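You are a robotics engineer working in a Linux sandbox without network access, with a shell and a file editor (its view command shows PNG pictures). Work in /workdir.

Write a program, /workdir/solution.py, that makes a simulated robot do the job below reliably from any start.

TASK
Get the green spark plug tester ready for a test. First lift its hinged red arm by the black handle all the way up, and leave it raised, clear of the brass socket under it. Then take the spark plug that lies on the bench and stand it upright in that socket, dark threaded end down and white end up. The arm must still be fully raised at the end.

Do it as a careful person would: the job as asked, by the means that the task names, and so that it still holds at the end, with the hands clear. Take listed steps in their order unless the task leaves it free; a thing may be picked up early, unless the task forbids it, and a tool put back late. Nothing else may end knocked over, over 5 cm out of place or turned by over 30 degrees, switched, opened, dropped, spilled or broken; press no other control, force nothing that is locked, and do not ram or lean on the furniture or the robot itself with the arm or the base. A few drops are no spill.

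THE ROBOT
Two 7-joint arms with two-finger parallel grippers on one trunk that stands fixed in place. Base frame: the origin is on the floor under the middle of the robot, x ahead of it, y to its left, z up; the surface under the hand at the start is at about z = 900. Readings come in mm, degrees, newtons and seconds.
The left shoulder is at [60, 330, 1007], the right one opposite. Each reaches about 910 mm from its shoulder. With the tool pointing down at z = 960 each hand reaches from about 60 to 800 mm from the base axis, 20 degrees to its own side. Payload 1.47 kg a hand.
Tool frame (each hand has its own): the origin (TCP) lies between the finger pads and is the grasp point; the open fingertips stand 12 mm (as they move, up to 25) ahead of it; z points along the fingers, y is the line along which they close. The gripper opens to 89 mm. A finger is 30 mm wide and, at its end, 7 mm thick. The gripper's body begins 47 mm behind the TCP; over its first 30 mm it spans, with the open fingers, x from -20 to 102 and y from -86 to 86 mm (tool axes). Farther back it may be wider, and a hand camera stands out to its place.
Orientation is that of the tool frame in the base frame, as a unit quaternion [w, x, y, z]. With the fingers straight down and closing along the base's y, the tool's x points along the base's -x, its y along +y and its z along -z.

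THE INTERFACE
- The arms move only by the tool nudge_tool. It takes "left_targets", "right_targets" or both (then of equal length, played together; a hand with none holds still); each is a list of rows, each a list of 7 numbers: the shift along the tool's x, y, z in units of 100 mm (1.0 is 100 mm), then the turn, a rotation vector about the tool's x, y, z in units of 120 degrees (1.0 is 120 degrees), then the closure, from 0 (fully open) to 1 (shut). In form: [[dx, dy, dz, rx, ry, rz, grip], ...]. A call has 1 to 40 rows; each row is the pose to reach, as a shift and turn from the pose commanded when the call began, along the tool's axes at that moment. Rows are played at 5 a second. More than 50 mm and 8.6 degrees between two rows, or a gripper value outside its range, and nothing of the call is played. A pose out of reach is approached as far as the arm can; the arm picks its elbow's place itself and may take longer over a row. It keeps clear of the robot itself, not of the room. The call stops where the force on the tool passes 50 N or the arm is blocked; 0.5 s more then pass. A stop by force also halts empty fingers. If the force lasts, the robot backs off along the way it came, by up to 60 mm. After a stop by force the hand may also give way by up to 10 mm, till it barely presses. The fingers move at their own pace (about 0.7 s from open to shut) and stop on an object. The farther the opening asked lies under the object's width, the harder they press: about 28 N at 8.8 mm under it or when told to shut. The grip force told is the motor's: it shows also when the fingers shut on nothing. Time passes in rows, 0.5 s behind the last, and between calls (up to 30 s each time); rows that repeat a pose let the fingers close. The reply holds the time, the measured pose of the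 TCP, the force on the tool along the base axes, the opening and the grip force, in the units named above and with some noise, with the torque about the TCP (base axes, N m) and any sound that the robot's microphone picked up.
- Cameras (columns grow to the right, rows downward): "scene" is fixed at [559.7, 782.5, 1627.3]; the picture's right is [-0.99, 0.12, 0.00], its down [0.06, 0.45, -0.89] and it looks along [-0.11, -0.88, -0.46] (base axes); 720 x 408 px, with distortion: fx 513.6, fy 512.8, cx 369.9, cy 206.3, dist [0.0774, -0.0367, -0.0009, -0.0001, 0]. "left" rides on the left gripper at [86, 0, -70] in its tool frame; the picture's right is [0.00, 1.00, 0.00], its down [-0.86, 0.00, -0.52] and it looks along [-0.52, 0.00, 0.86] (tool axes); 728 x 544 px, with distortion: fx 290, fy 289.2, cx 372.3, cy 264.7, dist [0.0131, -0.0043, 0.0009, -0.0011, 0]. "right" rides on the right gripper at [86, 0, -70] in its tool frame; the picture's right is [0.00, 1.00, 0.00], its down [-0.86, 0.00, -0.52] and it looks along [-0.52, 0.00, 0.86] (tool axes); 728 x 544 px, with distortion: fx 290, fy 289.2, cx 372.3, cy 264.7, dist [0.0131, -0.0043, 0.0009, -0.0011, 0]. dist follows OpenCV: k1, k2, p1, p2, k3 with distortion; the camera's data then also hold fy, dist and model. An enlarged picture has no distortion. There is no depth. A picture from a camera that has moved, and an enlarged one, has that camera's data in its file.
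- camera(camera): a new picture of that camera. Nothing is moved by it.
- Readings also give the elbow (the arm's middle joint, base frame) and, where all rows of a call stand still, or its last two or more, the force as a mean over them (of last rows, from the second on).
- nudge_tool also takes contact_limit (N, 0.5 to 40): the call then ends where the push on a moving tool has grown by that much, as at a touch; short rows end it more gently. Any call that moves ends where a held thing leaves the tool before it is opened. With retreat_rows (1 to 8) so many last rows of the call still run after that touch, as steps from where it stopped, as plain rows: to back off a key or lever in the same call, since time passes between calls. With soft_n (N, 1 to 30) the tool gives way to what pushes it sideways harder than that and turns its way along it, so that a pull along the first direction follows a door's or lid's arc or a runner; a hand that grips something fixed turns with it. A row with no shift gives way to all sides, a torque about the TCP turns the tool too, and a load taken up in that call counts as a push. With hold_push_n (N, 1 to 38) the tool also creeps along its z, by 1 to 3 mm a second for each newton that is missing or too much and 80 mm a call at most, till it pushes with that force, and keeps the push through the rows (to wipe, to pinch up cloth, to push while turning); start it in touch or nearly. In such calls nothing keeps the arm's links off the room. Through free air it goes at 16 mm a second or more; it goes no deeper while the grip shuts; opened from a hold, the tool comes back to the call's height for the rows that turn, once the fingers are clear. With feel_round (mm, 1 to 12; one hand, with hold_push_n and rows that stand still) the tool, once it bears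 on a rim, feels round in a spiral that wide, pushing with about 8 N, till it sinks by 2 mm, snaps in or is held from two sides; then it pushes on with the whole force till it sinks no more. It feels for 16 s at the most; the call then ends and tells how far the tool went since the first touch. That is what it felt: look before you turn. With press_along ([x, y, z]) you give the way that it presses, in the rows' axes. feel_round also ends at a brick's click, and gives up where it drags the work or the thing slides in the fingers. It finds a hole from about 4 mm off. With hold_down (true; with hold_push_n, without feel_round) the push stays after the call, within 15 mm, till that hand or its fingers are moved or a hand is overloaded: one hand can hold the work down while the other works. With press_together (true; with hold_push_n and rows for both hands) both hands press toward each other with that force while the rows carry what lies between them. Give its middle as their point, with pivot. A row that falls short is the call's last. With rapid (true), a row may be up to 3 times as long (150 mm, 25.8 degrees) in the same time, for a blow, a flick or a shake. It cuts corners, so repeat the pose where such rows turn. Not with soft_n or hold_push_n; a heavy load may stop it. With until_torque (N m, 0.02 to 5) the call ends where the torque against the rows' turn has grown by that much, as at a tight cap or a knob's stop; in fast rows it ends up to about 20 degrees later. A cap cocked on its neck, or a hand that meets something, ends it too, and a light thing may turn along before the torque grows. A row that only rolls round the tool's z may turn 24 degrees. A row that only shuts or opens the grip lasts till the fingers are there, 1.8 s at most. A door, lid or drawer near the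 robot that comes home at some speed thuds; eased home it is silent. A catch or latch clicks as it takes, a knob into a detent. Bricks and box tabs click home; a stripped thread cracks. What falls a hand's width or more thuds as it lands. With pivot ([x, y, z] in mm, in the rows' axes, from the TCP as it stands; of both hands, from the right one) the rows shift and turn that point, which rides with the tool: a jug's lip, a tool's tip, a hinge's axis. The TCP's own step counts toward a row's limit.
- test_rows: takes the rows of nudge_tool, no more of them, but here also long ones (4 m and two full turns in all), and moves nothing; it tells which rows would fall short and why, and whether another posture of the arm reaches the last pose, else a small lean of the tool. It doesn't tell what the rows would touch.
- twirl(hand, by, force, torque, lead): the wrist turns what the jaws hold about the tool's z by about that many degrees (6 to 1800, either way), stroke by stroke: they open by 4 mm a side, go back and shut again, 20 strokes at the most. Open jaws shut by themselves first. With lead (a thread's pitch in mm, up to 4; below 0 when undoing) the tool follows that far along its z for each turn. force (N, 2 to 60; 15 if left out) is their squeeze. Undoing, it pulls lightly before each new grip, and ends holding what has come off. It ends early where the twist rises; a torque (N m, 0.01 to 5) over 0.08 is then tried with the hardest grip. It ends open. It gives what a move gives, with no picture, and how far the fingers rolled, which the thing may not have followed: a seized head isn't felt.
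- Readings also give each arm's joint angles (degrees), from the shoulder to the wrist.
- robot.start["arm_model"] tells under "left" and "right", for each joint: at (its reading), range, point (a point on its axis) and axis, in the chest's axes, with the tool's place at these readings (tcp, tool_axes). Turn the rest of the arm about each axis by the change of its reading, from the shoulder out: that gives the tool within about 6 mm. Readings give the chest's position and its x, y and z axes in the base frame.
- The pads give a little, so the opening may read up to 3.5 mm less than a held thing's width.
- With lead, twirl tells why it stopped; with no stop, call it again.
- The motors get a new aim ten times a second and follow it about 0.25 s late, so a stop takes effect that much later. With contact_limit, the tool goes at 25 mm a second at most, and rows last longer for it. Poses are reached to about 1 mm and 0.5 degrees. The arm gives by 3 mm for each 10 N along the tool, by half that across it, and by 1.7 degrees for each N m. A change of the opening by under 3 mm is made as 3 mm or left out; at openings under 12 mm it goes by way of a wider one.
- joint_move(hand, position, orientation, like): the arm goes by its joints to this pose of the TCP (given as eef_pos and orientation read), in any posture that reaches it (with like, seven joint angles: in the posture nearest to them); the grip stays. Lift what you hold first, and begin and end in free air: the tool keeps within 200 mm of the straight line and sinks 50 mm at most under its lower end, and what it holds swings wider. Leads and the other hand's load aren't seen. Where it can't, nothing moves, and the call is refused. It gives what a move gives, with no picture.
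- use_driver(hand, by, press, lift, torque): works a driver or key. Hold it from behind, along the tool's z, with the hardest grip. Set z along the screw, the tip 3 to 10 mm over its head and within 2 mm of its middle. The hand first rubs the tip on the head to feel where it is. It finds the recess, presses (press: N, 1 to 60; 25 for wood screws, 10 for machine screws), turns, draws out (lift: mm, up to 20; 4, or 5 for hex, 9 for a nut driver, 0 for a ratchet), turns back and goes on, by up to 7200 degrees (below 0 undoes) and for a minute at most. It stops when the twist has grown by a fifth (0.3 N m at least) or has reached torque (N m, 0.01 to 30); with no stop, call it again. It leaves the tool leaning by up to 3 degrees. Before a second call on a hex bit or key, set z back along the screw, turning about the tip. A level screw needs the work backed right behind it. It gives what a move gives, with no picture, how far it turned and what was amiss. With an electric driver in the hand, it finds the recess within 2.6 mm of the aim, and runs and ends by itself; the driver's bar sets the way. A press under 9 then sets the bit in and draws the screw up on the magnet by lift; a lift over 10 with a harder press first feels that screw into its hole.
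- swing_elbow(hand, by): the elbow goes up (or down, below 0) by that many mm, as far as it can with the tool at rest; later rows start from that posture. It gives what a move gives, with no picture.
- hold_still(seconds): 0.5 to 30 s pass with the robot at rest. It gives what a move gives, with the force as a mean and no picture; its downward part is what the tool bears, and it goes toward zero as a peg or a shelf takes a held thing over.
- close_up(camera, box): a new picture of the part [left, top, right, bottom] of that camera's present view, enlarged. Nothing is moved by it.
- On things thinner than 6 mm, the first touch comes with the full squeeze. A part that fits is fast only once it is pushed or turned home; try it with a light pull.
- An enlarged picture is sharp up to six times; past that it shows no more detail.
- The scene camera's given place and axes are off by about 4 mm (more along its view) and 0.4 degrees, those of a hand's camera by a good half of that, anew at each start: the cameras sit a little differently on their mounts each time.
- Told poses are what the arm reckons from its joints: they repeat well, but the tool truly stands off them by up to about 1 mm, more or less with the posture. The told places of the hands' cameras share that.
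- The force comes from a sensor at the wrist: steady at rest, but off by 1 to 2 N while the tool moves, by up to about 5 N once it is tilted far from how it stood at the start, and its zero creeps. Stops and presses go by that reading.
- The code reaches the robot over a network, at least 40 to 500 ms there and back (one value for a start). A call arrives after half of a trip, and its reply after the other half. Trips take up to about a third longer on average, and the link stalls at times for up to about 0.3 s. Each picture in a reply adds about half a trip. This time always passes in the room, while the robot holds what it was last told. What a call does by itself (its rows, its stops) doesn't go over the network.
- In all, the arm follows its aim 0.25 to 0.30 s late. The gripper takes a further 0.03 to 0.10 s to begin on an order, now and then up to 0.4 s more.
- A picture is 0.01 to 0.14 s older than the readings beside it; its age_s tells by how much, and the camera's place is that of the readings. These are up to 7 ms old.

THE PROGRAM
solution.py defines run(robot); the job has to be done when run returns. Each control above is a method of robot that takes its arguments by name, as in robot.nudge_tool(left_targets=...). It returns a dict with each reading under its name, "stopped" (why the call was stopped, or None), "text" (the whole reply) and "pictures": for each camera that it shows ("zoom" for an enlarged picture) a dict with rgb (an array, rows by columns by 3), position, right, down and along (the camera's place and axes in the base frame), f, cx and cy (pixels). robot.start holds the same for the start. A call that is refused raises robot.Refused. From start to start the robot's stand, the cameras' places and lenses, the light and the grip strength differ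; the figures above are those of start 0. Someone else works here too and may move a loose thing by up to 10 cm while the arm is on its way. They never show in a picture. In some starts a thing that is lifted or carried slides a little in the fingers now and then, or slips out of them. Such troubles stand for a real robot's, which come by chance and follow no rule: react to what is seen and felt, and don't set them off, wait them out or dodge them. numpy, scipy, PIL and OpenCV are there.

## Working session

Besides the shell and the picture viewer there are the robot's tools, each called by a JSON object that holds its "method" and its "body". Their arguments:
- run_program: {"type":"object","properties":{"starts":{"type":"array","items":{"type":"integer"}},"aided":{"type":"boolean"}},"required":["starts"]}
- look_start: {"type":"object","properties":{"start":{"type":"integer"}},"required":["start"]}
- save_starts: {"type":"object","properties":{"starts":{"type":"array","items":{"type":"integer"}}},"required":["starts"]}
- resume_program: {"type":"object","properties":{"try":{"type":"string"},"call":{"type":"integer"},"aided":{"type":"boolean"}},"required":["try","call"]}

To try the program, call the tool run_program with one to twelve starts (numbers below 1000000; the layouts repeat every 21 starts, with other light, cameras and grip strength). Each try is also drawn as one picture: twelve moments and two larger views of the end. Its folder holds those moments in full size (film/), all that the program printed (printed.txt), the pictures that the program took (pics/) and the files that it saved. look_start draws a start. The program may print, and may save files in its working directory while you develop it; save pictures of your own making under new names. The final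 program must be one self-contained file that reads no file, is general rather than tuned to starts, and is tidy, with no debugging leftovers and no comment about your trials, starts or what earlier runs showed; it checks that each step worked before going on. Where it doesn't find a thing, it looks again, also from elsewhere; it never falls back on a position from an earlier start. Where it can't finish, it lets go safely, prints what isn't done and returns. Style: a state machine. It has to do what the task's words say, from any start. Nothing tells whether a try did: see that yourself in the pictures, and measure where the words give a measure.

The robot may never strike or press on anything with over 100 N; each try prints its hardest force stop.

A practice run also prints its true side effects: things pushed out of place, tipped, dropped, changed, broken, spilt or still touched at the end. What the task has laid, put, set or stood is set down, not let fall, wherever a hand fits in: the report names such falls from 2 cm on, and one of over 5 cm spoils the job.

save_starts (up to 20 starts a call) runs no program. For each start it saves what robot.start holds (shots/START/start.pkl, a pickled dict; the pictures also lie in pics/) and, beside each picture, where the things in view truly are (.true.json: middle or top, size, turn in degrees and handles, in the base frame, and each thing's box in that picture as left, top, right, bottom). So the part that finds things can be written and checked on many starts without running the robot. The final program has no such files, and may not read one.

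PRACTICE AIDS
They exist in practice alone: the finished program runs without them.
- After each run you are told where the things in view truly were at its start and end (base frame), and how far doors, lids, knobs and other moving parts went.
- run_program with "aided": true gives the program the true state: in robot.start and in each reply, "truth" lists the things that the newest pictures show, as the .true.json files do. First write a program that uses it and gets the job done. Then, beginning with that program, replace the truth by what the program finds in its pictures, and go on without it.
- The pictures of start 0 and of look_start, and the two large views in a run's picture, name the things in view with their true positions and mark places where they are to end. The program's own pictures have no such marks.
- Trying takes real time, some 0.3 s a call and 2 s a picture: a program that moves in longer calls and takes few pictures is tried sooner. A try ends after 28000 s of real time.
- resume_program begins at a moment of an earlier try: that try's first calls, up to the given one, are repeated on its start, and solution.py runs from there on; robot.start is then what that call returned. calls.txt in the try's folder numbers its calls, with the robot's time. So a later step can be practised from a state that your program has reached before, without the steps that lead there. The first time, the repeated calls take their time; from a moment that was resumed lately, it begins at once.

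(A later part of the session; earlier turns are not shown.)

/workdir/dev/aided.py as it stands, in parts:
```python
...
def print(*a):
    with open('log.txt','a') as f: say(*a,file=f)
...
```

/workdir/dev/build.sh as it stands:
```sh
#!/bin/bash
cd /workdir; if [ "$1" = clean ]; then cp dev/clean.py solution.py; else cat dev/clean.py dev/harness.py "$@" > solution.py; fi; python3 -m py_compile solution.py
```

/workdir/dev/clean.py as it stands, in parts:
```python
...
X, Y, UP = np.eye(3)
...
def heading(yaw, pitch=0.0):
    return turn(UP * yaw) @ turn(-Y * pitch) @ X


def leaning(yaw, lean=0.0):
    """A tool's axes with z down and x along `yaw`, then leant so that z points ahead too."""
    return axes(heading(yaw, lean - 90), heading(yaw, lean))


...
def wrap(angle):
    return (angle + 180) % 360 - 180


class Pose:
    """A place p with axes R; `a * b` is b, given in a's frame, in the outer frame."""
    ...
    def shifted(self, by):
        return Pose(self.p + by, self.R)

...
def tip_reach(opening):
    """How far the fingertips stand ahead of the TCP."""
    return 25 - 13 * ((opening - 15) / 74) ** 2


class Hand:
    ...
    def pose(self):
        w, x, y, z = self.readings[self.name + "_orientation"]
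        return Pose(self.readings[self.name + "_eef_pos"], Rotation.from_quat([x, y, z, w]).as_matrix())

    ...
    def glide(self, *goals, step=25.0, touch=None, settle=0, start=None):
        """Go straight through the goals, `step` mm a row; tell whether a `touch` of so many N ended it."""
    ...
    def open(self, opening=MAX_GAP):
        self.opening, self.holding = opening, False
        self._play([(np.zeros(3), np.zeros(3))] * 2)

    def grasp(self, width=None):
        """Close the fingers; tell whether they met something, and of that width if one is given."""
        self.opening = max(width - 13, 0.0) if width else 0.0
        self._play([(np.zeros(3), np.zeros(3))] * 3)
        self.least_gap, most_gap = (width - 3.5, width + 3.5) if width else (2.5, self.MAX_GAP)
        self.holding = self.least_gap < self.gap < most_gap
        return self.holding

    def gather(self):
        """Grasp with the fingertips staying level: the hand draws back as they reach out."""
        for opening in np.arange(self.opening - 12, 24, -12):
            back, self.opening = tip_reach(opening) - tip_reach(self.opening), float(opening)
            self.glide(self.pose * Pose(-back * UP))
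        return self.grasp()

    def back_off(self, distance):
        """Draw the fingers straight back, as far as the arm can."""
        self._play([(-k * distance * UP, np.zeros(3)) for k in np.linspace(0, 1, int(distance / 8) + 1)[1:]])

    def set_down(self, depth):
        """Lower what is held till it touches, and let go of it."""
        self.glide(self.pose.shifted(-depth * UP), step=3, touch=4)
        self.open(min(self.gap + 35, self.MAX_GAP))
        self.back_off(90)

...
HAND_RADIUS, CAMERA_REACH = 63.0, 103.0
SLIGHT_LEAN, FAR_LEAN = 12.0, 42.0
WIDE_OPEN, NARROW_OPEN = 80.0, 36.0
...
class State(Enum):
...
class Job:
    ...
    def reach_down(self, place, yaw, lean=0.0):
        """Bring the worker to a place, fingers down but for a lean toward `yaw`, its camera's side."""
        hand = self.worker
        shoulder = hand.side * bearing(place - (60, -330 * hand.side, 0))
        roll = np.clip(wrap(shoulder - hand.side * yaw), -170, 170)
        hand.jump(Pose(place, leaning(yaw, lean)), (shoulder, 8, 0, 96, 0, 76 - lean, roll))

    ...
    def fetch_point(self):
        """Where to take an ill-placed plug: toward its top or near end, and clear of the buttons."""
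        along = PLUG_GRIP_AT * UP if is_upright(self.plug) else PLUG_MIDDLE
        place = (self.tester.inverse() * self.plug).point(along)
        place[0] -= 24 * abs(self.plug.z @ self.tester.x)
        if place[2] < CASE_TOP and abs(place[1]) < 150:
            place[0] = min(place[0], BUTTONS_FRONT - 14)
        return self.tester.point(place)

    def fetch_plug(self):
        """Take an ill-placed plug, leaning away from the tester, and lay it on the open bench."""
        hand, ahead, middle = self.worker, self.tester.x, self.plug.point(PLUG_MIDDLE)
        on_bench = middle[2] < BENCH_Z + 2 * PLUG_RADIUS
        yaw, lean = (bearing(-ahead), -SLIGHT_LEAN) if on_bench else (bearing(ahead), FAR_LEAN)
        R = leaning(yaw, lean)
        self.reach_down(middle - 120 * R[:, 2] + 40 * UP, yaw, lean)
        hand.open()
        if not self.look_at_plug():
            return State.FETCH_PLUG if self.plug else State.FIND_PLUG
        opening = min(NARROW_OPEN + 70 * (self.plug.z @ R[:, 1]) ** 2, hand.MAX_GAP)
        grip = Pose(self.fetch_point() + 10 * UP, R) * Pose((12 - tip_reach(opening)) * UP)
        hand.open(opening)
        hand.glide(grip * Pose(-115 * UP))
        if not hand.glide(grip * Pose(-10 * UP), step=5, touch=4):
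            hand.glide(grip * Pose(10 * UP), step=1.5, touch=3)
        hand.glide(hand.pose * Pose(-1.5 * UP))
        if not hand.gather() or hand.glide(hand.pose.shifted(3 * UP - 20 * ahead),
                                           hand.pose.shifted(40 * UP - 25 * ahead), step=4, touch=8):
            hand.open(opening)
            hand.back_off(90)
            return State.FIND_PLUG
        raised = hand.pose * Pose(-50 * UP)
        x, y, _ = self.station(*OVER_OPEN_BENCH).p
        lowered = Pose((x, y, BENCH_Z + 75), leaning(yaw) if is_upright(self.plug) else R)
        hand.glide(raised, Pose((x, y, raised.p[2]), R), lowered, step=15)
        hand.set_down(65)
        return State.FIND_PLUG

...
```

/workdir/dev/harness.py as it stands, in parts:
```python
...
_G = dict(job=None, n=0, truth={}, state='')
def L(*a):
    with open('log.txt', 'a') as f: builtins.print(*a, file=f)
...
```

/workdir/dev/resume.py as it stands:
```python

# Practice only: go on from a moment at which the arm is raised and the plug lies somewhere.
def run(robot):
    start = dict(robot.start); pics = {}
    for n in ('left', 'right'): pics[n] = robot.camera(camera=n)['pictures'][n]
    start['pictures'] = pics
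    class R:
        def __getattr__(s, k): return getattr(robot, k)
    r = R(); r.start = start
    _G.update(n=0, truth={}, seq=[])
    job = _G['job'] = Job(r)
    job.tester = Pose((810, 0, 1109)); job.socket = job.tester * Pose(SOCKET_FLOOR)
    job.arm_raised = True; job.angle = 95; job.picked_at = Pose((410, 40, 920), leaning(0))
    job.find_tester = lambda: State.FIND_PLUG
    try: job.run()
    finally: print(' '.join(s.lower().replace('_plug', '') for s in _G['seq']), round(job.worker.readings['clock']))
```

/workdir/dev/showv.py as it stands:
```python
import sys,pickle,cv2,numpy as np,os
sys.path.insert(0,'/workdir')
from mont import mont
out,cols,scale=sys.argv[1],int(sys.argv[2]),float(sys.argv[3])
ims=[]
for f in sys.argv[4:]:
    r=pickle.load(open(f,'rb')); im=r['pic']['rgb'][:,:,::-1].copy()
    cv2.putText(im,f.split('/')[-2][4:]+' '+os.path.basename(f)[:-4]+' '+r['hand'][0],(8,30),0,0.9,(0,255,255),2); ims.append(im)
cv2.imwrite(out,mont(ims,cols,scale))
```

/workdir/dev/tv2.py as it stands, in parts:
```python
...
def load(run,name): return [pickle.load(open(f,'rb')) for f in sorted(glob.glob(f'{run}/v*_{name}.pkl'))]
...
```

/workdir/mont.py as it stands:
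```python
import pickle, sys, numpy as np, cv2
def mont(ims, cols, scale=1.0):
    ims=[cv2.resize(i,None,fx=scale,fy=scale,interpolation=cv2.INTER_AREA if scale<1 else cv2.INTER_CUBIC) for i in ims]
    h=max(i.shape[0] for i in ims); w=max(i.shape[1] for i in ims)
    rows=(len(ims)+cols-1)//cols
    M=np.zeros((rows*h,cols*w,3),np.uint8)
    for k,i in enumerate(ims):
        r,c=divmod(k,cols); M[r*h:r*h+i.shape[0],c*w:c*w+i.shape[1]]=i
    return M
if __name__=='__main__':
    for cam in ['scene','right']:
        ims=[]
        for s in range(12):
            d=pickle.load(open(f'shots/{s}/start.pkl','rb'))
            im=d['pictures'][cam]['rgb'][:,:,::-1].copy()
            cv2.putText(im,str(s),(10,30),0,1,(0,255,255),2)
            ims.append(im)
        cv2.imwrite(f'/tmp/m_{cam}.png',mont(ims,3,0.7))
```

```bash
cd /workdir && python3 dev/showv.py /tmp/a.png 2 0.8 runs/024_start105/v*.pkl; grep 'spot' runs/023_start105/log.txt | grep -v 'spot $' | head -8
```

```text
      spot 0.99 [648.6  45.9 909. ] -114 | 0.86 [638.7  33.3 909. ] 71 | 0.63 [534.2 225.2 909. ] 176
      spot 0.45 [ 753.4   15.7 1060. ] 0 | 0.39 [ 731.9   94.9 1060. ] 0
      spot 1.19 [646.   34.6 909. ] 82 | 1.11 [650.5  50.2 909. ] -114 | 0.84 [650.   47.3 909. ] -118
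      spot 1.06 [648.2  33.7 909. ] 93 | 1.04 [646.9  64.6 909. ] -96 | 0.68 [643.6  46.1 909. ] -103
      spot 0.49 [ 803.    12.3 1029. ] 88 | 0.45 [ 804.4  -42.7 1029. ] -84 | 0.38 [ 800.4  -70.4 1029. ] 78
      spot 1.10 [648.9  35.  909. ] 93 | 1.01 [647.2  65.5 909. ] -95 | 0.67 [653.7   7.3 909. ] -85
      spot 1.14 [648.3  45.3 909. ] -115 | 1.02 [638.   33.9 909. ] 71 | 0.55 [637.6 265.3 909. ] -106
      spot 0.41 [ 730.2   94.4 1060. ] 0 | 0.38 [ 760.7   18.  1060. ] 0
```

View /tmp/a.png

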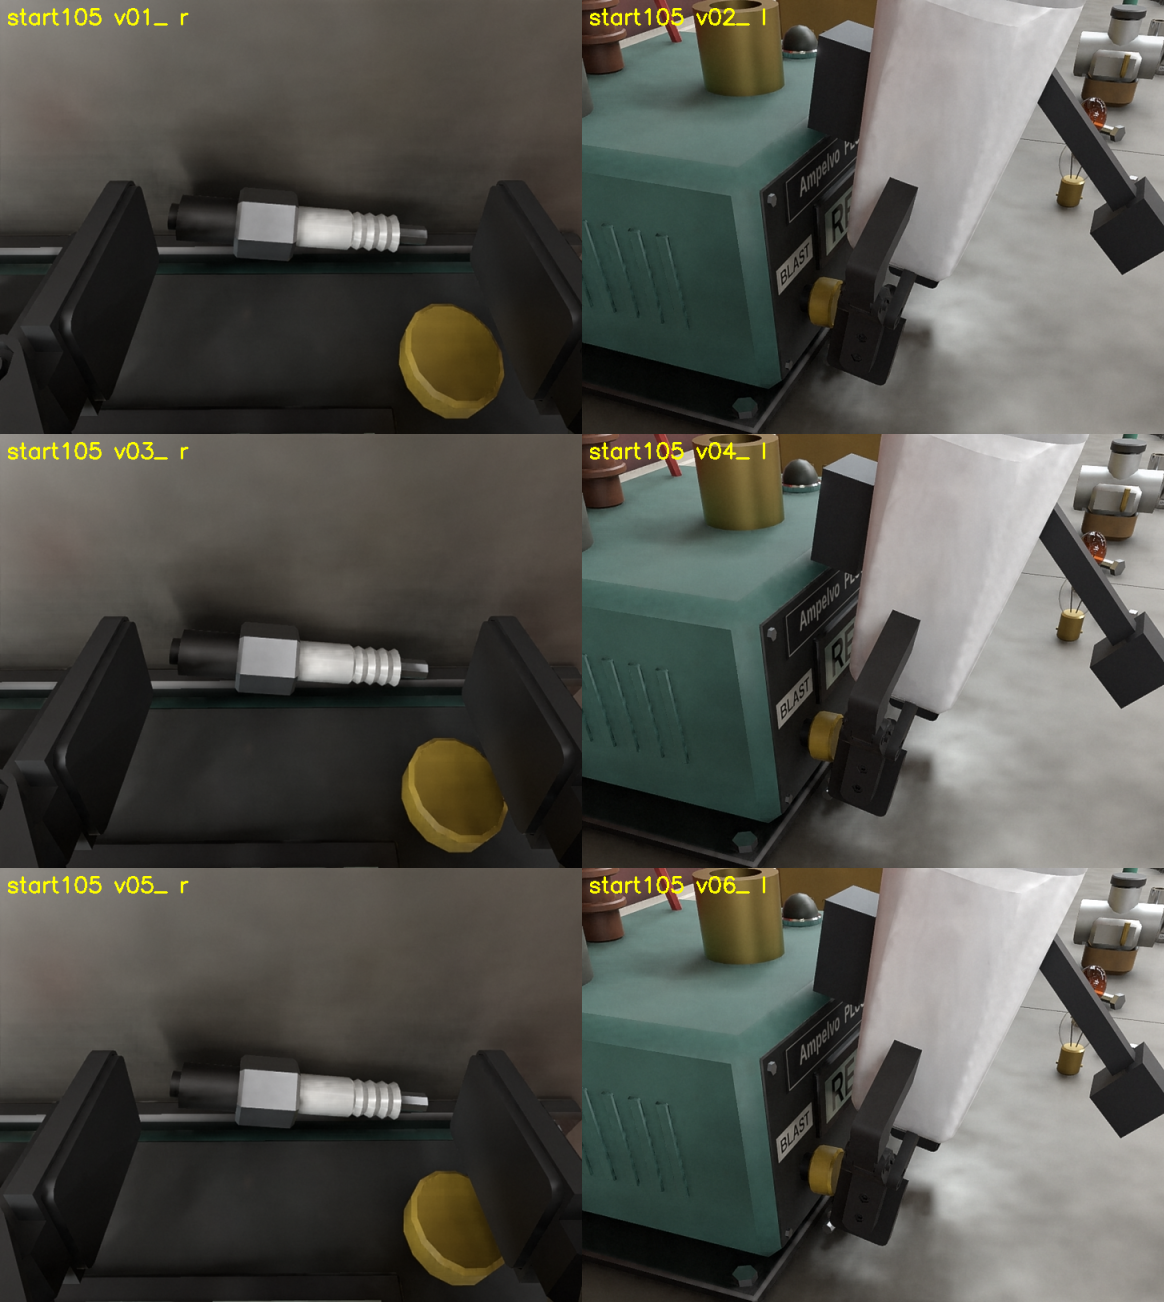

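```bash
cd /workdir && python3 - <<'E'
s=open('dev/clean.py').read()
s=s.replace('SLIGHT_LEAN, FAR_LEAN = 12.0, 42.0','SLIGHT_LEAN, FAR_LEAN = 21.0, 42.0')
s=s.replace('BUTTONS_FRONT - 14','BUTTONS_FRONT - 12')
s=s.replace('''        grip = Pose(self.fetch_point() + 10 * UP, R) * Pose((12 - tip_reach(opening)) * UP)
''','''        aside = (0, 4, -4)[(self.visits[State.FETCH_PLUG] - 1) % 3]
        grip = Pose(self.fetch_point() + 10 * UP, R) * Pose((0, aside, 12 - tip_reach(opening)))
''')
open('dev/clean.py','w').write(s)
E
dev/build.sh dev/resume.py
```

```text
(no output)
```

{"method": "resume_program", "body": {"try": "020_start105", "call": 76, "aided": true}}

```text
start 105: the program ran to its end; ended at 481 s after 159 calls; force stops 0; side effects: none; picture: runs/025_start105/film.png
truly, at the start (base frame, mm): plug lead arm middle [742.0, 0.0, 1108.0], turned to -0.0 degrees (shut 0.0, open 95.0); spark plug middle [350.0, 40.0, 909.0], turned 0.0 degrees; plug tester socket top [720.0, 0.0, 1020.0], turned -90.0 degrees
truly, at the end (base frame, mm): plug lead arm middle [815.0, 0.0, 1177.0], turned to 94.9 degrees (shut 0.0, open 95.0); spark plug middle [721.0, 0.0, 1060.0], turned 142.0 degrees; plug tester socket top [720.0, 0.0, 1020.0], turned -90.0 degrees; spark test button middle [647.0, -70.0, 945.0], slid to -0.0 (shut 0.0, open 5.0); tail bulb middle [550.0, -200.0, 925.0], turned 0.0 degrees; plug blast button middle [647.0, 70.0, 945.0], slid to -0.0 (shut 0.0, open 5.0); bulb tester dial middle [656.0, -310.0, 955.0], turned to 0.0 degrees (shut 0.0, open 120.0); bolt middle [516.0, -241.0, 906.0], turned -16.0 degrees; amber bulb middle [550.0, -310.0, 925.0], turned 0.0 degrees; bulb test button middle [657.0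, -410.0, 945.0], slid to -0.0 (shut 0.0, open 5.0); bolt middle [537.0, -379.0, 906.0], turned -40.0 degrees; spanner middle [973.0, -150.0, 1207.0], turned 180.0 degrees; steel parts tray middle [550.0, 320.0, 910.0], turned -90.0 degrees; spanner middle [973.0, -293.0, 1207.0], turned 180.0 degrees; tank sealer tin middle [823.0, 316.0, 1500.0], turned -83.0 degrees; carburettor middle [533.0, 581.0, 941.0], turned -91.0 degrees
truly, parts that move: plug lead arm turns from 0 (shut) to 95 (open) degrees: -0 at the start, -0 to 94.9 on the way, 94.9 at the end; spark test button slides from 0 (shut) to 5 (open) mm: -0 at the start, -0 to -0 on the way, -0 at the end; plug blast button slides from 0 (shut) to 5 (open) mm: -0 at the start, -0 to -0 on the way, -0 at the end; bulb tester dial turns from 0 (shut) to 120 (open) degrees: 0 at the start, 0 to 0 on the way, 0 at the end; bulb test button slides from 0 (shut) to 5 (open) mm: -0 at the start, -0 to -0 on the way, -0 at the end
FETCH_PLUG: slipped 
CARRY_PLUG: slipped 
CARRY_PLUG: slipped 
CARRY_PLUG: slipped 
Done: the arm is fully raised and the spark plug stands in the socket.
find fetch find fetch recover find fetch find inspect pick carry recover find inspect pick carry recover find inspect pick carry recover find inspect pick carry align seat align seat check check_arm 480
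```

```bash
cd /workdir && grep -v -E '^\s+(fit|spot|pic)' runs/025_start105/log.txt | sed 's/ arm 9[0-9.]*//; s/\[[-0-9]*, [-0-9, ]*\]//' | cut -c1-150 | head -44
```

```text
FIND_PLUG
 163.2   jump r [370.3, -49.7, 1240.0] F [-0.2, -0.1, 0.0] gap 88.9   plug [642.0, 32.0, 909.0] 172.0 90 
FETCH_PLUG
 168.1   jump r [602.4, 34.9, 1061.4] F [-0.5, 0.4, 0.1] gap 88.9   plug [642.0, 32.0, 909.0] 172.0 90 
 169.3   rows r [602.6, 34.4, 1061.4] F [-0.5, 0.0, 0.1] gap 88.9   plug [642.0, 32.0, 909.0] 172.0 90 
 173.4   rows r [602.6, 34.5, 1061.4] F [-0.4, 0.0, 0.0] gap 88.9   plug [642.0, 32.0, 909.0] 172.0 90 
 175.4   rows r [587.5, 34.4, 1025.8] F [-0.2, 0.0, -0.1] gap 88.9   plug [642.0, 32.0, 909.0] 172.0 90 
 181.3   rows r [625.6, 32.4, 928.7] F [-0.4, -0.3, 0.3] gap 88.9   plug [642.0, 32.0, 909.0] 172.0 90 
 184.1   rows r [629.6, 33.6, 917.4] F [-0.1, 0.0, 0.5] gap 88.9   plug [642.0, 32.0, 909.0] 172.0 90 stopped in row 10 (right hand): the force on the
 185.1   rows r [629.2, 33.7, 918.7] F [-0.4, 0.0, 0.1] gap 88.9   plug [642.0, 32.0, 909.0] 172.0 90 
 186.1   rows r [627.1, 33.0, 922.5] F [-0.4, 0.0, 0.1] gap 76.8   plug [643.0, 36.0, 909.0] 172.0 90 
 187.2   rows r [625.9, 33.2, 925.1] F [-0.4, 0.0, 0.0] gap 70.8   plug [642.0, 38.0, 911.0] 171.0 92 
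 188.8   rows r [625.9, 33.3, 927.6] F [-0.2, 0.0, -0.4] gap 70.8   plug [642.0, 39.0, 913.0] 171.0 92 
 189.9   rows r [624.7, 32.8, 929.5] F [-0.2, 0.1, -0.5] gap 70.8   plug [641.0, 38.0, 915.0] 171.0 92 
 190.9   rows r [624.1, 33.9, 929.9] F [-0.3, 0.0, -0.4] gap 70.8   plug [641.0, 39.0, 916.0] 171.0 92 
 192.4   rows r [624.2, 33.8, 929.9] F [-0.4, 0.0, -0.4] gap 70.8   plug [641.0, 39.0, 916.0] 171.0 92 
 194.2   rows r [610.9, 32.8, 932.4] F [-0.4, 0.1, 0.3] gap 13.2   plug [642.0, 46.0, 909.0] 180.0 90 stopped in row 5 (right hand): the held thing le
 196.0   rows r [611.0, 32.7, 932.3] F [-0.4, 0.1, 0.0] gap 88.9   plug [642.0, 46.0, 909.0] 180.0 90 
 199.0   rows r [578.5, 33.1, 1016.7] F [-0.3, 0.1, 0.0] gap 88.9   plug [642.0, 46.0, 909.0] 180.0 90 
FIND_PLUG
 201.2   jump r [370.0, -50.3, 1239.9] F [-0.1, 0.1, -0.2] gap 88.9   plug [642.0, 46.0, 909.0] 180.0 90 
FETCH_PLUG
 206.2   jump r [604.6, 48.1, 1061.3] F [-0.6, 0.1, 0.3] gap 88.9   plug [642.0, 46.0, 909.0] 180.0 90 
 207.4   rows r [604.6, 48.0, 1061.3] F [-0.4, 0.0, 0.1] gap 88.9   plug [642.0, 46.0, 909.0] 180.0 90 
 212.1   rows r [604.6, 48.0, 1061.3] F [-0.4, 0.0, 0.1] gap 88.9   plug [642.0, 46.0, 909.0] 180.0 90 
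 213.3   rows r [586.9, 52.0, 1026.6] F [-0.4, 0.1, 0.1] gap 88.9   plug [642.0, 46.0, 909.0] 180.0 90 
 218.5   rows r [626.2, 51.2, 928.4] F [-0.3, 0.1, 0.3] gap 88.9   plug [642.0, 46.0, 909.0] 180.0 90 
 221.0   rows r [628.8, 51.4, 921.8] F [-0.3, 0.0, 0.9] gap 88.9   plug [642.0, 45.0, 911.0] -176.0 84 stopped in row 8 (right hand): the force on the
 222.0   rows r [627.6, 51.1, 922.8] F [-0.3, 0.2, 0.3] gap 88.9   plug [641.0, 46.0, 909.0] -176.0 89 
 223.6   rows r [626.0, 51.5, 926.5] F [-0.4, 0.0, 0.1] gap 76.8   plug [642.0, 51.0, 909.0] -173.0 90 
 224.7   rows r [625.1, 50.7, 928.7] F [-0.4, 0.2, 0.1] gap 64.9   plug [645.0, 54.0, 909.0] -172.0 90 
 225.7   rows r [624.0, 51.7, 931.7] F [-0.3, 0.1, 0.1] gap 52.8   plug [646.0, 49.0, 909.0] -170.0 90 
 226.8   rows r [623.2, 51.3, 933.4] F [-0.2, 0.1, -0.1] gap 40.7   plug [649.0, 52.0, 909.0] 180.0 90 
 228.3   rows r [623.3, 51.4, 934.6] F [-0.3, 0.0, 0.0] gap 28.8   plug [649.0, 57.0, 909.0] 178.0 90 
 229.9   rows r [623.3, 51.4, 934.5] F [-0.4, 0.1, 0.1] gap 18.0   plug [650.0, 62.0, 909.0] 175.0 90 
 234.0   rows r [597.8, 50.8, 974.3] F [-0.2, 0.2, -0.6] gap 18.0   plug [624.0, 62.0, 949.0] 175.0 90 
 235.5   rows r [578.6, 50.9, 1021.4] F [-0.1, 0.2, -0.1] gap 0.0   plug [591.0, -41.0, 911.0] 165.0 91 stopped in row 5 (right hand): the held thing 
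RECOVER
 237.7   rows r [556.9, 51.3, 1077.6] F [-0.4, 0.1, -0.1] gap 0.0   plug [593.0, -41.0, 909.0] 164.0 90 
FIND_PLUG
 239.7   jump r [369.9, -49.7, 1241.1] F [-0.1, 0.2, -0.2] gap 0.0   plug [593.0, -41.0, 909.0] 164.0 90 
 241.6   rows r [370.2, -50.0, 1240.1] F [-0.1, 0.2, -0.1] gap 88.9   plug [593.0, -41.0, 909.0] 164.0 90 
FETCH_PLUG
 246.8   jump r [553.6, -36.1, 1061.1] F [-0.4, 0.1, 0.3] gap 88.9   plug [593.0, -41.0, 909.0] 164.0 90 
```

```bash
cd /workdir && python3 - <<'E'
s=open('dev/clean.py').read()
s=s.replace('''        for opening in np.arange(self.opening - 12, 24, -12):
            back, self.opening = tip_reach(opening) - tip_reach(self.opening), float(opening)
            self.glide(self.pose * Pose(-back * UP))
''','''        while NARROW_OPEN < self.opening > self.gap - 2:
            back = tip_reach(self.opening - 12) - tip_reach(self.opening)
            self.opening -= 12
            self.glide(self.pose * Pose(-back * UP))
'''.replace('NARROW_OPEN < self.opening > self.gap - 2','self.opening > max(36, self.gap - 2)'))
s=s.replace('''        if not hand.gather() or hand.glide(hand.pose.shifted(3 * UP - 20 * ahead),
                                           hand.pose.shifted(40 * UP - 25 * ahead), step=4, touch=8):
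''','''        way_out = (2 * UP - 35 * ahead, 40 * UP - 35 * ahead) if on_bench else (40 * UP,)
        if not hand.gather() or hand.glide(*map(hand.pose.shifted, way_out), step=4, touch=8):
''')
open('dev/clean.py','w').write(s)
E
cat > dev/drop4.py <<'E'

# Practice only: the plug pushed against the tester's front.
def hook(job):
    seed = int(abs(job.robot.start['right_eef_pos'][0] * 10 + job.robot.start['left_eef_pos'][1] * 100))
    rnd = np.random.default_rng(seed)
    todo = [(rnd.choice([-1, 1]) * rnd.uniform(20, 95), yaw + rnd.uniform(-10, 10)) for yaw in (90, -90, rnd.choice([45, -45, 135, -135]), rnd.choice([0, 180]))]
    carry0 = job.carry_plug
    def carry():
        if not todo: return carry0()
        y, yaw = todo.pop(0); hand = job.worker; L('STRESS', y, yaw); _G['seq'].append(f'[{y:.0f},{yaw:.0f}]')
        job.visits.clear()
        hand.glide(hand.pose.shifted(100 * UP), step=20)
        z = job.picked_at.p[2]; x0 = job.tester.p[0] - 300; y += job.tester.p[1]
        job.reach_down(np.array([*(np.array([x0, y, 0]) + 22 * heading(yaw))[:2], z + 70]), yaw)
        hand.set_down(75)
        R = leaning(180, -21); grip = Pose((x0 - 5, y, 919), R)
        cross = abs(np.sin(np.radians(yaw))) > 0.9
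        if cross:
            job.reach_down(np.array([x0 - 50, y, 1000]), 180, -21); hand.open(30)
            hand.glide(Pose((x0 - 50, y, 931), R), step=10)
            hand.glide(Pose((job.tester.p[0] - 196, y, 931), R), step=4, touch=3)
            hand.back_off(90)
        else:
            job.reach_down(np.array([x0 - 80, y, 1000]), 180, -21); hand.open(30)
            job.reach_down(np.array([x0 + 0, y, 1030]), yaw); hand.open(36)
            hand.glide(Pose((x0, y, 927), leaning(yaw)), step=10); hand.grasp()
            to = job.tester.p[0] - 262 if abs(np.cos(np.radians(yaw))) > 0.5 and abs(wrap(yaw)) < 90 else job.tester.p[0] - 222
            hand.glide(Pose((x0, y, 929), leaning(yaw)), Pose((to, y, 929), leaning(yaw)), step=4, touch=5)
            hand.open(36); hand.back_off(110)
            job.reach_down(np.array([to - 75, y, 1000]), 180, -21); hand.open(14)
            hand.glide(Pose((to - 75, y, 931), R), step=10)
            hand.glide(Pose((job.tester.p[0] - 186 - 70 * abs(np.cos(np.radians(yaw))), y, 931), R), step=4, touch=3)
            hand.back_off(90)
        return State.FIND_PLUG
    job.carry_plug = carry
E
dev/build.sh dev/drop4.py
```

```text
(no output)
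```

{"method": "run_program", "body": {"starts": [0,3,7], "aided": true}}

```text
start 0: the program ran to its end; ended at 514 s after 244 calls; force stops 0; side effects: none; picture: runs/026_start0/film.png
truly, at the start (base frame, mm): plug lead arm middle [742.0, 0.0, 1108.0], turned to -0.0 degrees (shut 0.0, open 95.0); spark plug middle [350.0, 40.0, 909.0], turned 0.0 degrees; plug tester socket top [720.0, 0.0, 1020.0], turned -90.0 degrees
truly, at the end (base frame, mm): plug lead arm middle [815.0, 0.0, 1177.0], turned to 95.0 degrees (shut 0.0, open 95.0); spark plug middle [720.0, 0.0, 1060.0], turned 20.0 degrees; plug tester socket top [720.0, 0.0, 1020.0], turned -90.0 degrees; spark test button middle [647.0, -70.0, 945.0], slid to -0.0 (shut 0.0, open 5.0); tail bulb middle [550.0, -200.0, 925.0], turned 0.0 degrees; plug blast button middle [647.0, 70.0, 945.0], slid to -0.0 (shut 0.0, open 5.0); bulb tester dial middle [656.0, -310.0, 955.0], turned to 0.0 degrees (shut 0.0, open 120.0); bolt middle [516.0, -241.0, 906.0], turned -16.0 degrees; amber bulb middle [550.0, -310.0, 925.0], turned 0.0 degrees; bulb test button middle [657.0, -410.0, 945.0], slid to -0.0 (shut 0.0, open 5.0); bolt middle [537.0, -379.0, 906.0], turned -40.0 degrees; spanner middle [973.0, -150.0, 1207.0], turned 180.0 degrees; steel parts tray middle [550.0, 320.0, 910.0], turned -90.0 degrees; spanner middle [973.0, -293.0, 1207.0], turned 180.0 degrees; tank sealer tin middle [823.0, 316.0, 1500.0], turned -83.0 degrees; gummed carburettor middle [540.0, -500.0, 941.0], turned 90.0 degrees
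truly, parts that move: plug lead arm turns from 0 (shut) to 95 (open) degrees: -0 at the start, -0 to 95 on the way, 95 at the end; plug blast button slides from 0 (shut) to 5 (open) mm: -0 at the start, -0 to -0 on the way, -0 at the end; spark test button slides from 0 (shut) to 5 (open) mm: -0 at the start, -0 to -0 on the way, -0 at the end; bulb tester dial turns from 0 (shut) to 120 (open) degrees: 0 at the start, 0 to 0 on the way, 0 at the end; bulb test button slides from 0 (shut) to 5 (open) mm: -0 at the start, -0 to -0 on the way, -0 at the end
Done: the arm is fully raised and the spark plug stands in the socket.
find_tester measure_arm grip_handle raise_arm check_arm find inspect pick [-84,94] find fetch find fetch find inspect pick [28,-85] find fetch find inspect pick [-52,37] find fetch find inspect pick [-23,180] find inspect pick carry align seat check check_arm 514

start 3: the program ran to its end; ended at 440 s after 184 calls; force stops 0; side effects: none; picture: runs/026_start3/film.png
truly, at the start (base frame, mm): plug lead arm middle [742.0, 0.0, 1108.0], turned to -0.0 degrees (shut 0.0, open 95.0); spark plug middle [350.0, 40.0, 909.0], turned 0.0 degrees; plug tester socket top [720.0, 0.0, 1020.0], turned -90.0 degrees
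truly, at the end (base frame, mm): plug lead arm middle [815.0, 0.0, 1177.0], turned to 95.0 degrees (shut 0.0, open 95.0); spark plug middle [720.0, 0.0, 1060.0], turned 26.0 degrees; plug tester socket top [720.0, 0.0, 1020.0], turned -90.0 degrees; spark test button middle [647.0, -70.0, 945.0], slid to -0.0 (shut 0.0, open 5.0); tail bulb middle [550.0, -200.0, 925.0], turned 0.0 degrees; plug blast button middle [647.0, 70.0, 945.0], slid to -0.0 (shut 0.0, open 5.0); bulb tester dial middle [656.0, -310.0, 955.0], turned to 0.0 degrees (shut 0.0, open 120.0); bolt middle [516.0, -241.0, 906.0], turned -16.0 degrees; amber bulb middle [550.0, -310.0, 925.0], turned 0.0 degrees; bulb test button middle [657.0, -410.0, 945.0], slid to -0.0 (shut 0.0, open 5.0); bolt middle [537.0, -379.0, 906.0], turned -40.0 degrees; spanner middle [973.0, -150.0, 1207.0], turned 180.0 degrees; steel parts tray middle [550.0, 320.0, 910.0], turned -90.0 degrees; spanner middle [973.0, -293.0, 1207.0], turned 180.0 degrees; tank sealer tin middle [823.0, 316.0, 1500.0], turned -83.0 degrees; carburettor middle [533.0, 581.0, 941.0], turned -91.0 degrees
truly, parts that move: plug lead arm turns from 0 (shut) to 95 (open) degrees: -0 at the start, -0 to 95 on the way, 95 at the end; plug blast button slides from 0 (shut) to 5 (open) mm: -0 at the start, -0 to -0 on the way, -0 at the end; spark test button slides from 0 (shut) to 5 (open) mm: -0 at the start, -0 to -0 on the way, -0 at the end; bulb tester dial turns from 0 (shut) to 120 (open) degrees: 0 at the start, 0 to 0 on the way, 0 at the end; bulb test button slides from 0 (shut) to 5 (open) mm: -0 at the start, -0 to -0 on the way, -0 at the end
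CARRY_PLUG: slipped 
CARRY_PLUG: slipped 
Done: the arm is fully raised and the spark plug stands in the socket.
find_tester measure_arm grip_handle raise_arm check_arm find inspect pick [67,95] find fetch find inspect pick [20,-86] recover find inspect pick [71,130] find fetch find inspect pick [94,184] recover find inspect pick carry align seat check check_arm 439

start 7: the program ran to its end; ended at 622 s after 258 calls; force stops 0; side effects: none; picture: runs/026_start7/film.png
truly, at the start (base frame, mm): plug lead arm middle [792.0, 0.0, 1108.0], turned to -0.0 degrees (shut 0.0, open 95.0); spark plug middle [400.0, 40.0, 909.0], turned 0.0 degrees; plug tester socket top [770.0, 0.0, 1020.0], turned -90.0 degrees
truly, at the end (base frame, mm): plug lead arm middle [865.0, 0.0, 1177.0], turned to 95.0 degrees (shut 0.0, open 95.0); spark plug middle [770.0, 0.0, 1060.0], turned 19.0 degrees; plug tester socket top [770.0, 0.0, 1020.0], turned -90.0 degrees; spark test button middle [697.0, -70.0, 945.0], slid to -0.0 (shut 0.0, open 5.0); tail bulb middle [600.0, -200.0, 925.0], turned 0.0 degrees; plug blast button middle [697.0, 70.0, 945.0], slid to -0.0 (shut 0.0, open 5.0); bulb tester dial middle [706.0, -310.0, 955.0], turned to 0.0 degrees (shut 0.0, open 120.0); bolt middle [566.0, -241.0, 906.0], turned -16.0 degrees; amber bulb middle [600.0, -310.0, 925.0], turned 0.0 degrees; bulb test button middle [707.0, -410.0, 945.0], slid to -0.0 (shut 0.0, open 5.0); bolt middle [587.0, -379.0, 906.0], turned -40.0 degrees; spanner middle [1023.0, -150.0, 1207.0], turned 180.0 degrees; steel parts tray middle [600.0, 320.0, 910.0], turned -90.0 degrees; spanner middle [1023.0, -293.0, 1207.0], turned 180.0 degrees; tank sealer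 tin middle [873.0, 316.0, 1500.0], turned -83.0 degrees; carburettor middle [583.0, 581.0, 941.0], turned -91.0 degrees
truly, parts that move: plug lead arm turns from 0 (shut) to 95 (open) degrees: -0 at the start, -0 to 95 on the way, 95 at the end; plug blast button slides from 0 (shut) to 5 (open) mm: -0 at the start, -0 to -0 on the way, -0 at the end; spark test button slides from 0 (shut) to 5 (open) mm: -0 at the start, -0 to -0 on the way, -0 at the end; bulb tester dial turns from 0 (shut) to 120 (open) degrees: 0 at the start, 0 to 0 on the way, 0 at the end; bulb test button slides from 0 (shut) to 5 (open) mm: -0 at the start, -0 to -0 on the way, -0 at the end
Done: the arm is fully raised and the spark plug stands in the socket.
find_tester measure_arm grip_handle raise_arm check_arm find inspect pick [29,89] find fetch fetch find inspect pick [-55,-95] find fetch fetch find inspect pick [-20,-52] find fetch find inspect pick [21,9] find fetch find inspect pick carry align seat check check_arm 622
```

```bash
cd /workdir && for s in 0 3 7; do echo == $s; grep -A1 -E '^(FETCH_PLUG|STRESS)' runs/026_start$s/log.txt | grep -E 'STRESS|jump' | sed 's/ arm 9[0-9.]*//; s/.*\] *plug/   plug/' ; done; grep -E -A12 '^FETCH' runs/026_start7/log.txt | grep -E 'spot|FETCH' | grep -v 'spot $' | cut -c1-150 | head -20
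```

```text
== 0
STRESS -83.88460654446493 93.76897790696333
   plug [639.0, -83.0, 909.0] 11.0 90 
   plug [619.0, -80.0, 909.0] 83.0 90 
STRESS 28.201171019795268 -85.42248722356257
   plug [637.0, 21.0, 909.0] 174.0 90 
STRESS -52.38076160380315 36.80072859621649
   plug [597.0, -42.0, 909.0] -8.0 90 
STRESS -22.615698490255298 179.93428102215896
== 3
STRESS 67.00905064549708 95.1033989757419
   plug [643.0, 66.0, 909.0] 9.0 90 
STRESS 20.421783628006462 -85.9287897489938
STRESS 70.98090012657697 130.27613268293663
   plug [609.0, 72.0, 909.0] 11.0 90 
STRESS 94.15525770520793 183.5623120940839
== 7
STRESS 28.767957390049485 89.01544790099956
   plug [694.0, 36.0, 909.0] 1.0 90 
   plug [694.0, 36.0, 909.0] 1.0 90 
STRESS -55.49152091804527 -94.54305837320899
   plug [692.0, -55.0, 909.0] 171.0 90 
   plug [692.0, -55.0, 909.0] 171.0 90 
STRESS -20.180074577500072 -52.06756565329868
   plug [660.0, -25.0, 909.0] 169.0 90 
STRESS 20.90801157552157 9.137354716794974
   plug [653.0, 47.0, 909.0] -47.0 90 
FETCH_PLUG
      spot 1.04 [696.6  42.9 909. ] -107 | 1.01 [698.  32. 909.] 107 | 0.64 [692.1  62.3 909. ] -82
      spot 0.44 [ 750.4  -99.1 1029.7] 139 | 0.39 [ 754.   -97.5 1029.7] 169 | 0.36 [ 752.2  105.9 1029.7] -146
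      spot 0.29 [641.2 199.7 940. ] 0
      spot 1.05 [692.9  31.2 909. ] 89 | 0.98 [696.8  43.3 909. ] -106 | 0.63 [688.9  13.3 909. ] 78
FETCH_PLUG
      spot 1.14 [693.7  30.7 909. ] 92 | 1.02 [696.3  51.6 909. ] -106 | 0.86 [696.2  43.7 909. ] -106
      spot 0.53 [ 782.5  101.2 1029.7] -168 | 0.47 [ 718.    94.4 1029.7] -0 | 0.37 [ 766.2   90.1 1029.7] 180
      spot 0.30 [641.4 198.  940. ] 0
      spot 0.99 [698.9  32.3 909. ] 104 | 0.97 [696.8  43.  909. ] -106 | 0.57 [692.6  63.3 909. ] -82
FETCH_PLUG
      spot 1.08 [692.6 -69.7 909. ] 98 | 0.99 [692.6 -57.4 909. ] -99 | 0.51 [685.5 -38.9 909. ] -72
      spot 0.52 [ 572.7 -181.5  940. ] 0
      spot 1.08 [693.4 -70.  909. ] 98 | 1.00 [692.5 -57.7 909. ] -100 | 0.60 [697.  -61.9 909. ] -110
FETCH_PLUG
      spot 1.00 [692.7 -57.5 909. ] -99 | 0.78 [697.  -69.1 909. ] 108 | 0.57 [685.7 -89.2 909. ] 72
      spot 0.54 [ 577.6 -194.4  940. ] 0
      spot 1.00 [693.6 -73.2 909. ] 99 | 0.98 [693.  -57.9 909. ] -99 | 0.75 [698.  -69.4 909. ] 108
FETCH_PLUG
      spot 1.13 [660.2 -28.4 909. ] -101 | 0.69 [660.6 -40.4 909. ] 98 | 0.68 [654.6 -58.7 909. ] 80
```

```bash
cd /workdir && cat dev/drop2.py; sed -i "s/^CASES = .*/CASES = [('top', -22, -55, 0), ('top', -42, 0, 90), ('top', -35, 60, 45), ('top', -30, -45, 130)]/" dev/drop3.py; dev/build.sh dev/drop3.py
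```

```text
# Practice only: leave the plug at awkward places, then let the program go on by itself.
def hook(job):
    key = int(round(job.robot.start['right_eef_pos'][0] * 10 + job.robot.start['pictures']['scene']['f'] * 10))
    rng = np.random.default_rng(key + SEED)
    todo = [CASES[i] for i in rng.permutation(len(CASES))[:COUNT]]
    carry0 = job.carry_plug
    def carry():
        if not todo: return carry0()
        kind, dx, dy, h = todo.pop(0); hand = job.worker; L('STRESS', kind, dx, dy, h); _G['seq'].append(f'[{kind},{dx},{dy},{h}]')
        job.visits.clear()
        hand.glide(hand.pose.shifted(100 * UP), step=20)
        if kind == 'dangle':
            hand.opening = 12.5; hand.holding = False
            hand._play([(np.zeros(3), np.zeros(3))]); hand.opening = 0; hand._play([(np.zeros(3), np.zeros(3))] * 3)
            hand.holding = hand.gap > 2.5; hand.least_gap = 2.5
            raise Slipped
        while hand.wrist_roll > 20:
            hand.glide(hand.pose * Pose(R=turn(-60 * hand.side * UP)))
        hand.jump(job.station(*OVER_OPEN_BENCH), SOCKET_POSTURE)
        goal = job.over_socket(HOVER).shifted((dx, dy, 0))
        if kind == 'lie':
            goal = goal * Pose(R=turn(UP * 70))
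            hand.glide(job.station(*BEFORE_SOCKET)); hand.glide(goal.shifted(25 * UP))
            hand.glide(goal.shifted(-h * UP), step=4, touch=4)
        else:
            hand.glide(goal)
            hand.glide(goal.shifted(-h * UP), step=4, touch=4)
        hand.open(40); hand.back_off(50); hand.glide(hand.pose.shifted(max(1130 - hand.pose.p[2], 0) * UP)); hand.open(0)
        raise Slipped
    job.carry_plug = carry
SEED = 0
COUNT = 2
CASES = [('stand', -30, -30, 60), ('stand', -45, -60, 60), ('stand', -200, -30, 150), ('stand', -140, -90, 150), ('lie', -40, -45, 30), ('lie', -20, -60, 30), ('dangle', 0, 0, 0)]
```

{"method": "run_program", "body": {"starts": [1,8], "aided": true}}

```text
start 1: the program ran to its end; ended at 466 s after 225 calls; force stops 0; side effects: tail bulb tipped; tail bulb was pushed out of place; picture: runs/027_start1/film.png
truly, at the start (base frame, mm): plug lead arm middle [792.0, 0.0, 1108.0], turned to -0.0 degrees (shut 0.0, open 95.0); spark plug middle [400.0, 40.0, 909.0], turned 0.0 degrees; plug tester socket top [770.0, 0.0, 1020.0], turned -90.0 degrees
truly, at the end (base frame, mm): plug lead arm middle [865.0, 0.0, 1177.0], turned to 95.0 degrees (shut 0.0, open 95.0); spark plug middle [769.0, 1.0, 1060.0], turned 8.0 degrees; plug tester socket top [770.0, 0.0, 1020.0], turned -90.0 degrees; spark test button middle [697.0, -70.0, 945.0], slid to -0.0 (shut 0.0, open 5.0); tail bulb middle [651.0, -131.0, 912.0], turned -43.0 degrees; bulb tester dial middle [706.0, -310.0, 955.0], turned to 0.0 degrees (shut 0.0, open 120.0); plug blast button middle [697.0, 70.0, 945.0], slid to -0.0 (shut 0.0, open 5.0); bolt middle [566.0, -241.0, 906.0], turned -16.0 degrees; amber bulb middle [600.0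, -310.0, 925.0], turned 0.0 degrees; bulb test button middle [707.0, -410.0, 945.0], slid to -0.0 (shut 0.0, open 5.0); bolt middle [587.0, -379.0, 906.0], turned -40.0 degrees; spanner middle [1023.0, -150.0, 1207.0], turned 180.0 degrees; steel parts tray middle [600.0, 320.0, 910.0], turned -90.0 degrees; spanner middle [1023.0, -293.0, 1207.0], turned 180.0 degrees; tank sealer tin middle [873.0, 316.0, 1500.0], turned -83.0 degrees; gummed carburettor middle [590.0, -500.0, 941.0], turned 90.0 degrees
truly, parts that move: plug lead arm turns from 0 (shut) to 95 (open) degrees: -0 at the start, -0 to 95 on the way, 95 at the end; plug blast button slides from 0 (shut) to 5 (open) mm: -0 at the start, -0 to -0 on the way, -0 at the end; spark test button slides from 0 (shut) to 5 (open) mm: -0 at the start, -0 to -0 on the way, -0 at the end; bulb tester dial turns from 0 (shut) to 120 (open) degrees: 0 at the start, 0 to 0 on the way, 0 at the end; bulb test button slides from 0 (shut) to 5 (open) mm: -0 at the start, -0 to -0 on the way, -0 at the end
CARRY_PLUG: slipped 
CARRY_PLUG: slipped 
CARRY_PLUG: slipped 
CARRY_PLUG: slipped 
CARRY_PLUG: slipped 
CARRY_PLUG: slipped 
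Done: the arm is fully raised and the spark plug stands in the socket.
find_tester measure_arm grip_handle raise_arm check_arm find inspect pick [top,-22,-55,0] recover find inspect pick [top,-42,0,90] recover find inspect pick [top,-35,60,45] recover find inspect pick [top,-30,-45,130] recover find fetch find inspect pick carry recover find inspect pick carry recover find inspect pick fetch find inspect pick carry align seat check check_arm 466

start 8: the program ran to its end; ended at 621 s after 245 calls; force stops 0; side effects: none; picture: runs/027_start8/film.png
truly, at the start (base frame, mm): plug lead arm middle [792.0, -50.0, 1108.0], turned to -0.0 degrees (shut 0.0, open 95.0); spark plug middle [400.0, -10.0, 909.0], turned 0.0 degrees; plug tester socket top [770.0, -50.0, 1020.0], turned -90.0 degrees
truly, at the end (base frame, mm): plug lead arm middle [865.0, -50.0, 1177.0], turned to 95.0 degrees (shut 0.0, open 95.0); spark plug middle [769.0, -50.0, 1060.0], turned 21.0 degrees; plug tester socket top [770.0, -50.0, 1020.0], turned -90.0 degrees; spark test button middle [697.0, -120.0, 945.0], slid to -0.0 (shut 0.0, open 5.0); tail bulb middle [600.0, -250.0, 925.0], turned 0.0 degrees; plug blast button middle [697.0, 20.0, 945.0], slid to -0.0 (shut 0.0, open 5.0); bulb tester dial middle [706.0, -360.0, 955.0], turned to 0.0 degrees (shut 0.0, open 120.0); bolt middle [566.0, -291.0, 906.0], turned -16.0 degrees; amber bulb middle [600.0, -360.0, 925.0], turned 0.0 degrees; bulb test button middle [707.0, -460.0, 945.0], slid to -0.0 (shut 0.0, open 5.0); bolt middle [587.0, -429.0, 906.0], turned -40.0 degrees; spanner middle [1023.0, -200.0, 1207.0], turned 180.0 degrees; steel parts tray middle [600.0, 270.0, 910.0], turned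 -90.0 degrees; spanner middle [1023.0, -343.0, 1207.0], turned 180.0 degrees; carburettor middle [583.0, 531.0, 941.0], turned -91.0 degrees; tank sealer tin middle [873.0, 266.0, 1500.0], turned -83.0 degrees
truly, parts that move: plug lead arm turns from 0 (shut) to 95 (open) degrees: -0 at the start, -0 to 95 on the way, 95 at the end; plug blast button slides from 0 (shut) to 5 (open) mm: -0 at the start, -0 to -0 on the way, -0 at the end; spark test button slides from 0 (shut) to 5 (open) mm: -0 at the start, -0 to -0 on the way, -0 at the end; bulb tester dial turns from 0 (shut) to 120 (open) degrees: 0 at the start, 0 to 0 on the way, 0 at the end; bulb test button slides from 0 (shut) to 5 (open) mm: -0 at the start, -0 to -0 on the way, -0 at the end
Done: the arm is fully raised and the spark plug stands in the socket.
find_tester measure_arm grip_handle raise_arm check_arm find inspect pick [top,-22,-55,0] find fetch find inspect pick [top,-42,0,90] find fetch find inspect pick [top,-35,60,45] find fetch find inspect pick [top,-30,-45,130] find fetch find inspect pick carry align seat check check_arm 620
```

```bash
cd /workdir && python3 - <<'E'
import pickle,glob
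last=None
for f in sorted(glob.glob('runs/027_start1/v*.pkl')):
    r=pickle.load(open(f,'rb')); t=r['truth']
    b=t.get('tail bulb',{}).get('centre'); p=t['spark plug']['centre']
    print(f.split('/')[-1][:-4], b, p) if (b,p)!=last else None; last=(b,p)
E
grep -n -B7 '^RECOVER' runs/027_start1/log.txt | grep -E 'rows|jump|RECOVER' | sed 's/ arm 9[0-9.]*//; s/F \[[^]]*\]//; s/\[[-0-9]*, [-0-9, ]*\]//' | cut -c1-130 | tail -30
```

```text
v01_measure_arm [600.0, -200.0, 925.0] [400.0, 40.0, 909.0]
v09_find_plug [600.0, -200.0, 925.0] [409.0, 112.0, 909.0]
v14_find_plug [600.0, -200.0, 925.0] [487.0, 16.0, 909.0]
v19_find_plug [600.0, -200.0, 925.0] [422.0, 127.0, 909.0]
v24_find_plug [600.0, -200.0, 925.0] [438.0, 125.0, 940.0]
v28_find_plug [600.0, -200.0, 925.0] [510.0, -34.0, 909.0]
v33_find_plug [600.0, -200.0, 925.0] [567.0, 42.0, 909.0]
v38_find_plug [611.0, -196.0, 925.0] [580.0, -176.0, 909.0]
v45_find_plug [651.0, -131.0, 912.0] [533.0, -25.0, 909.0]
v50_carry_plug [651.0, -131.0, 912.0] [654.0, -142.0, 1089.0]
v51_align_plug [651.0, -131.0, 912.0] [766.0, 1.0, 1117.0]
v52_check_plug [651.0, -131.0, 912.0] [769.0, 1.0, 1060.0]
92- 116.1   rows r [450.1, 21.6, 1016.3]  gap 46.3   plug [450.0, 2.0, 909.0] -180.0 90 
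93- 119.5   jump r [369.9, -0.0, 1053.8]  gap 46.3   plug [450.0, 2.0, 909.0] -180.0 90 
94- 121.0   rows r [370.0, -0.0, 1053.9]  gap 88.9   plug [450.0, 2.0, 909.0] -180.0 90 
95- 125.9   rows r [450.0, -0.7, 925.3]  gap 88.9   plug [450.0, 2.0, 909.0] -180.0 90 
96- 127.6   rows r [449.8, -0.5, 925.6]  gap 80.1   plug [451.0, -1.0, 909.0] 179.0 90 
97- 129.1   rows r [449.7, 0.1, 1001.6]  gap 0.0   plug [487.0, 16.0, 909.0] 13.0 90 stopped in row 4 (right hand): the held thing
98:RECOVER
132- 169.1   rows r [466.1, 15.7, 925.3]  gap 46.3   plug [452.0, 2.0, 909.0] -45.0 90 
133- 172.0   rows r [465.8, 15.6, 1015.6]  gap 46.3   plug [452.0, 2.0, 909.0] -45.0 90 
134- 174.5   jump r [369.4, -0.5, 1054.4]  gap 46.3   plug [452.0, 2.0, 909.0] -45.0 90 
135- 176.0   rows r [369.4, -0.1, 1054.4]  gap 88.4   plug [452.0, 2.0, 909.0] -45.0 90 
136- 180.7   rows r [450.3, 0.1, 924.7]  gap 88.4   plug [452.0, 2.0, 909.0] -45.0 90 
137- 182.8   rows r [450.0, 0.6, 929.0]  gap 21.6   plug [453.0, 2.0, 909.0] -76.0 90 
138- 184.4   rows r [450.9, -0.6, 1000.6]  gap 0.0   plug [427.0, 106.0, 910.0] 101.0 91 stopped in row 4 (right hand): the held t
139:RECOVER
164- 212.7   rows r [443.5, 126.3, 924.7]  gap 35.6   plug [422.0, 127.0, 909.0] -85.0 90 stopped in row 7 (right hand): the force
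165- 213.9   rows r [443.3, 125.7, 925.6]  gap 35.6   plug [422.0, 127.0, 909.0] -85.0 90 
168- 215.9   rows r [443.4, 125.6, 925.8]  gap 11.7   plug [423.0, 124.0, 909.0] -85.0 90 
170- 217.9   rows r [443.4, 125.4, 1025.4]  gap 0.0   plug [436.0, 125.0, 940.0] -51.0 3 stopped in row 6 (right hand): the held t
171:RECOVER
231- 293.2   rows r [530.9, -35.0, 925.8]  gap 11.7   plug [510.0, -35.0, 909.0] -92.0 90 
233- 295.1   rows r [530.7, -35.8, 1025.8]  gap 11.7   plug [509.0, -35.0, 1009.0] -92.0 90 
234- 297.5   rows r [530.8, -35.6, 1025.6]  gap 11.7   plug [520.0, -54.0, 1009.0] -32.0 90 
235- 301.4   jump r [508.3, -21.9, 1103.6]  gap 0.0   plug [563.0, 46.0, 915.0] 146.0 94 stopped (right hand): the held thing left
236:RECOVER
262- 327.3   rows r [580.5, 57.9, 925.9]  gap 35.6   plug [567.0, 42.0, 909.0] 145.0 90 
265- 329.2   rows r [580.7, 57.9, 926.4]  gap 11.7   plug [569.0, 40.0, 910.0] 145.0 91 
267- 331.1   rows r [580.0, 57.4, 1025.9]  gap 11.7   plug [568.0, 40.0, 1009.0] 145.0 91 
268- 333.9   jump r [487.4, 101.2, 1181.7]  gap 0.0   plug [548.0, -196.0, 910.0] -143.0 91 stopped (right hand): the held thing l
269:RECOVER
```

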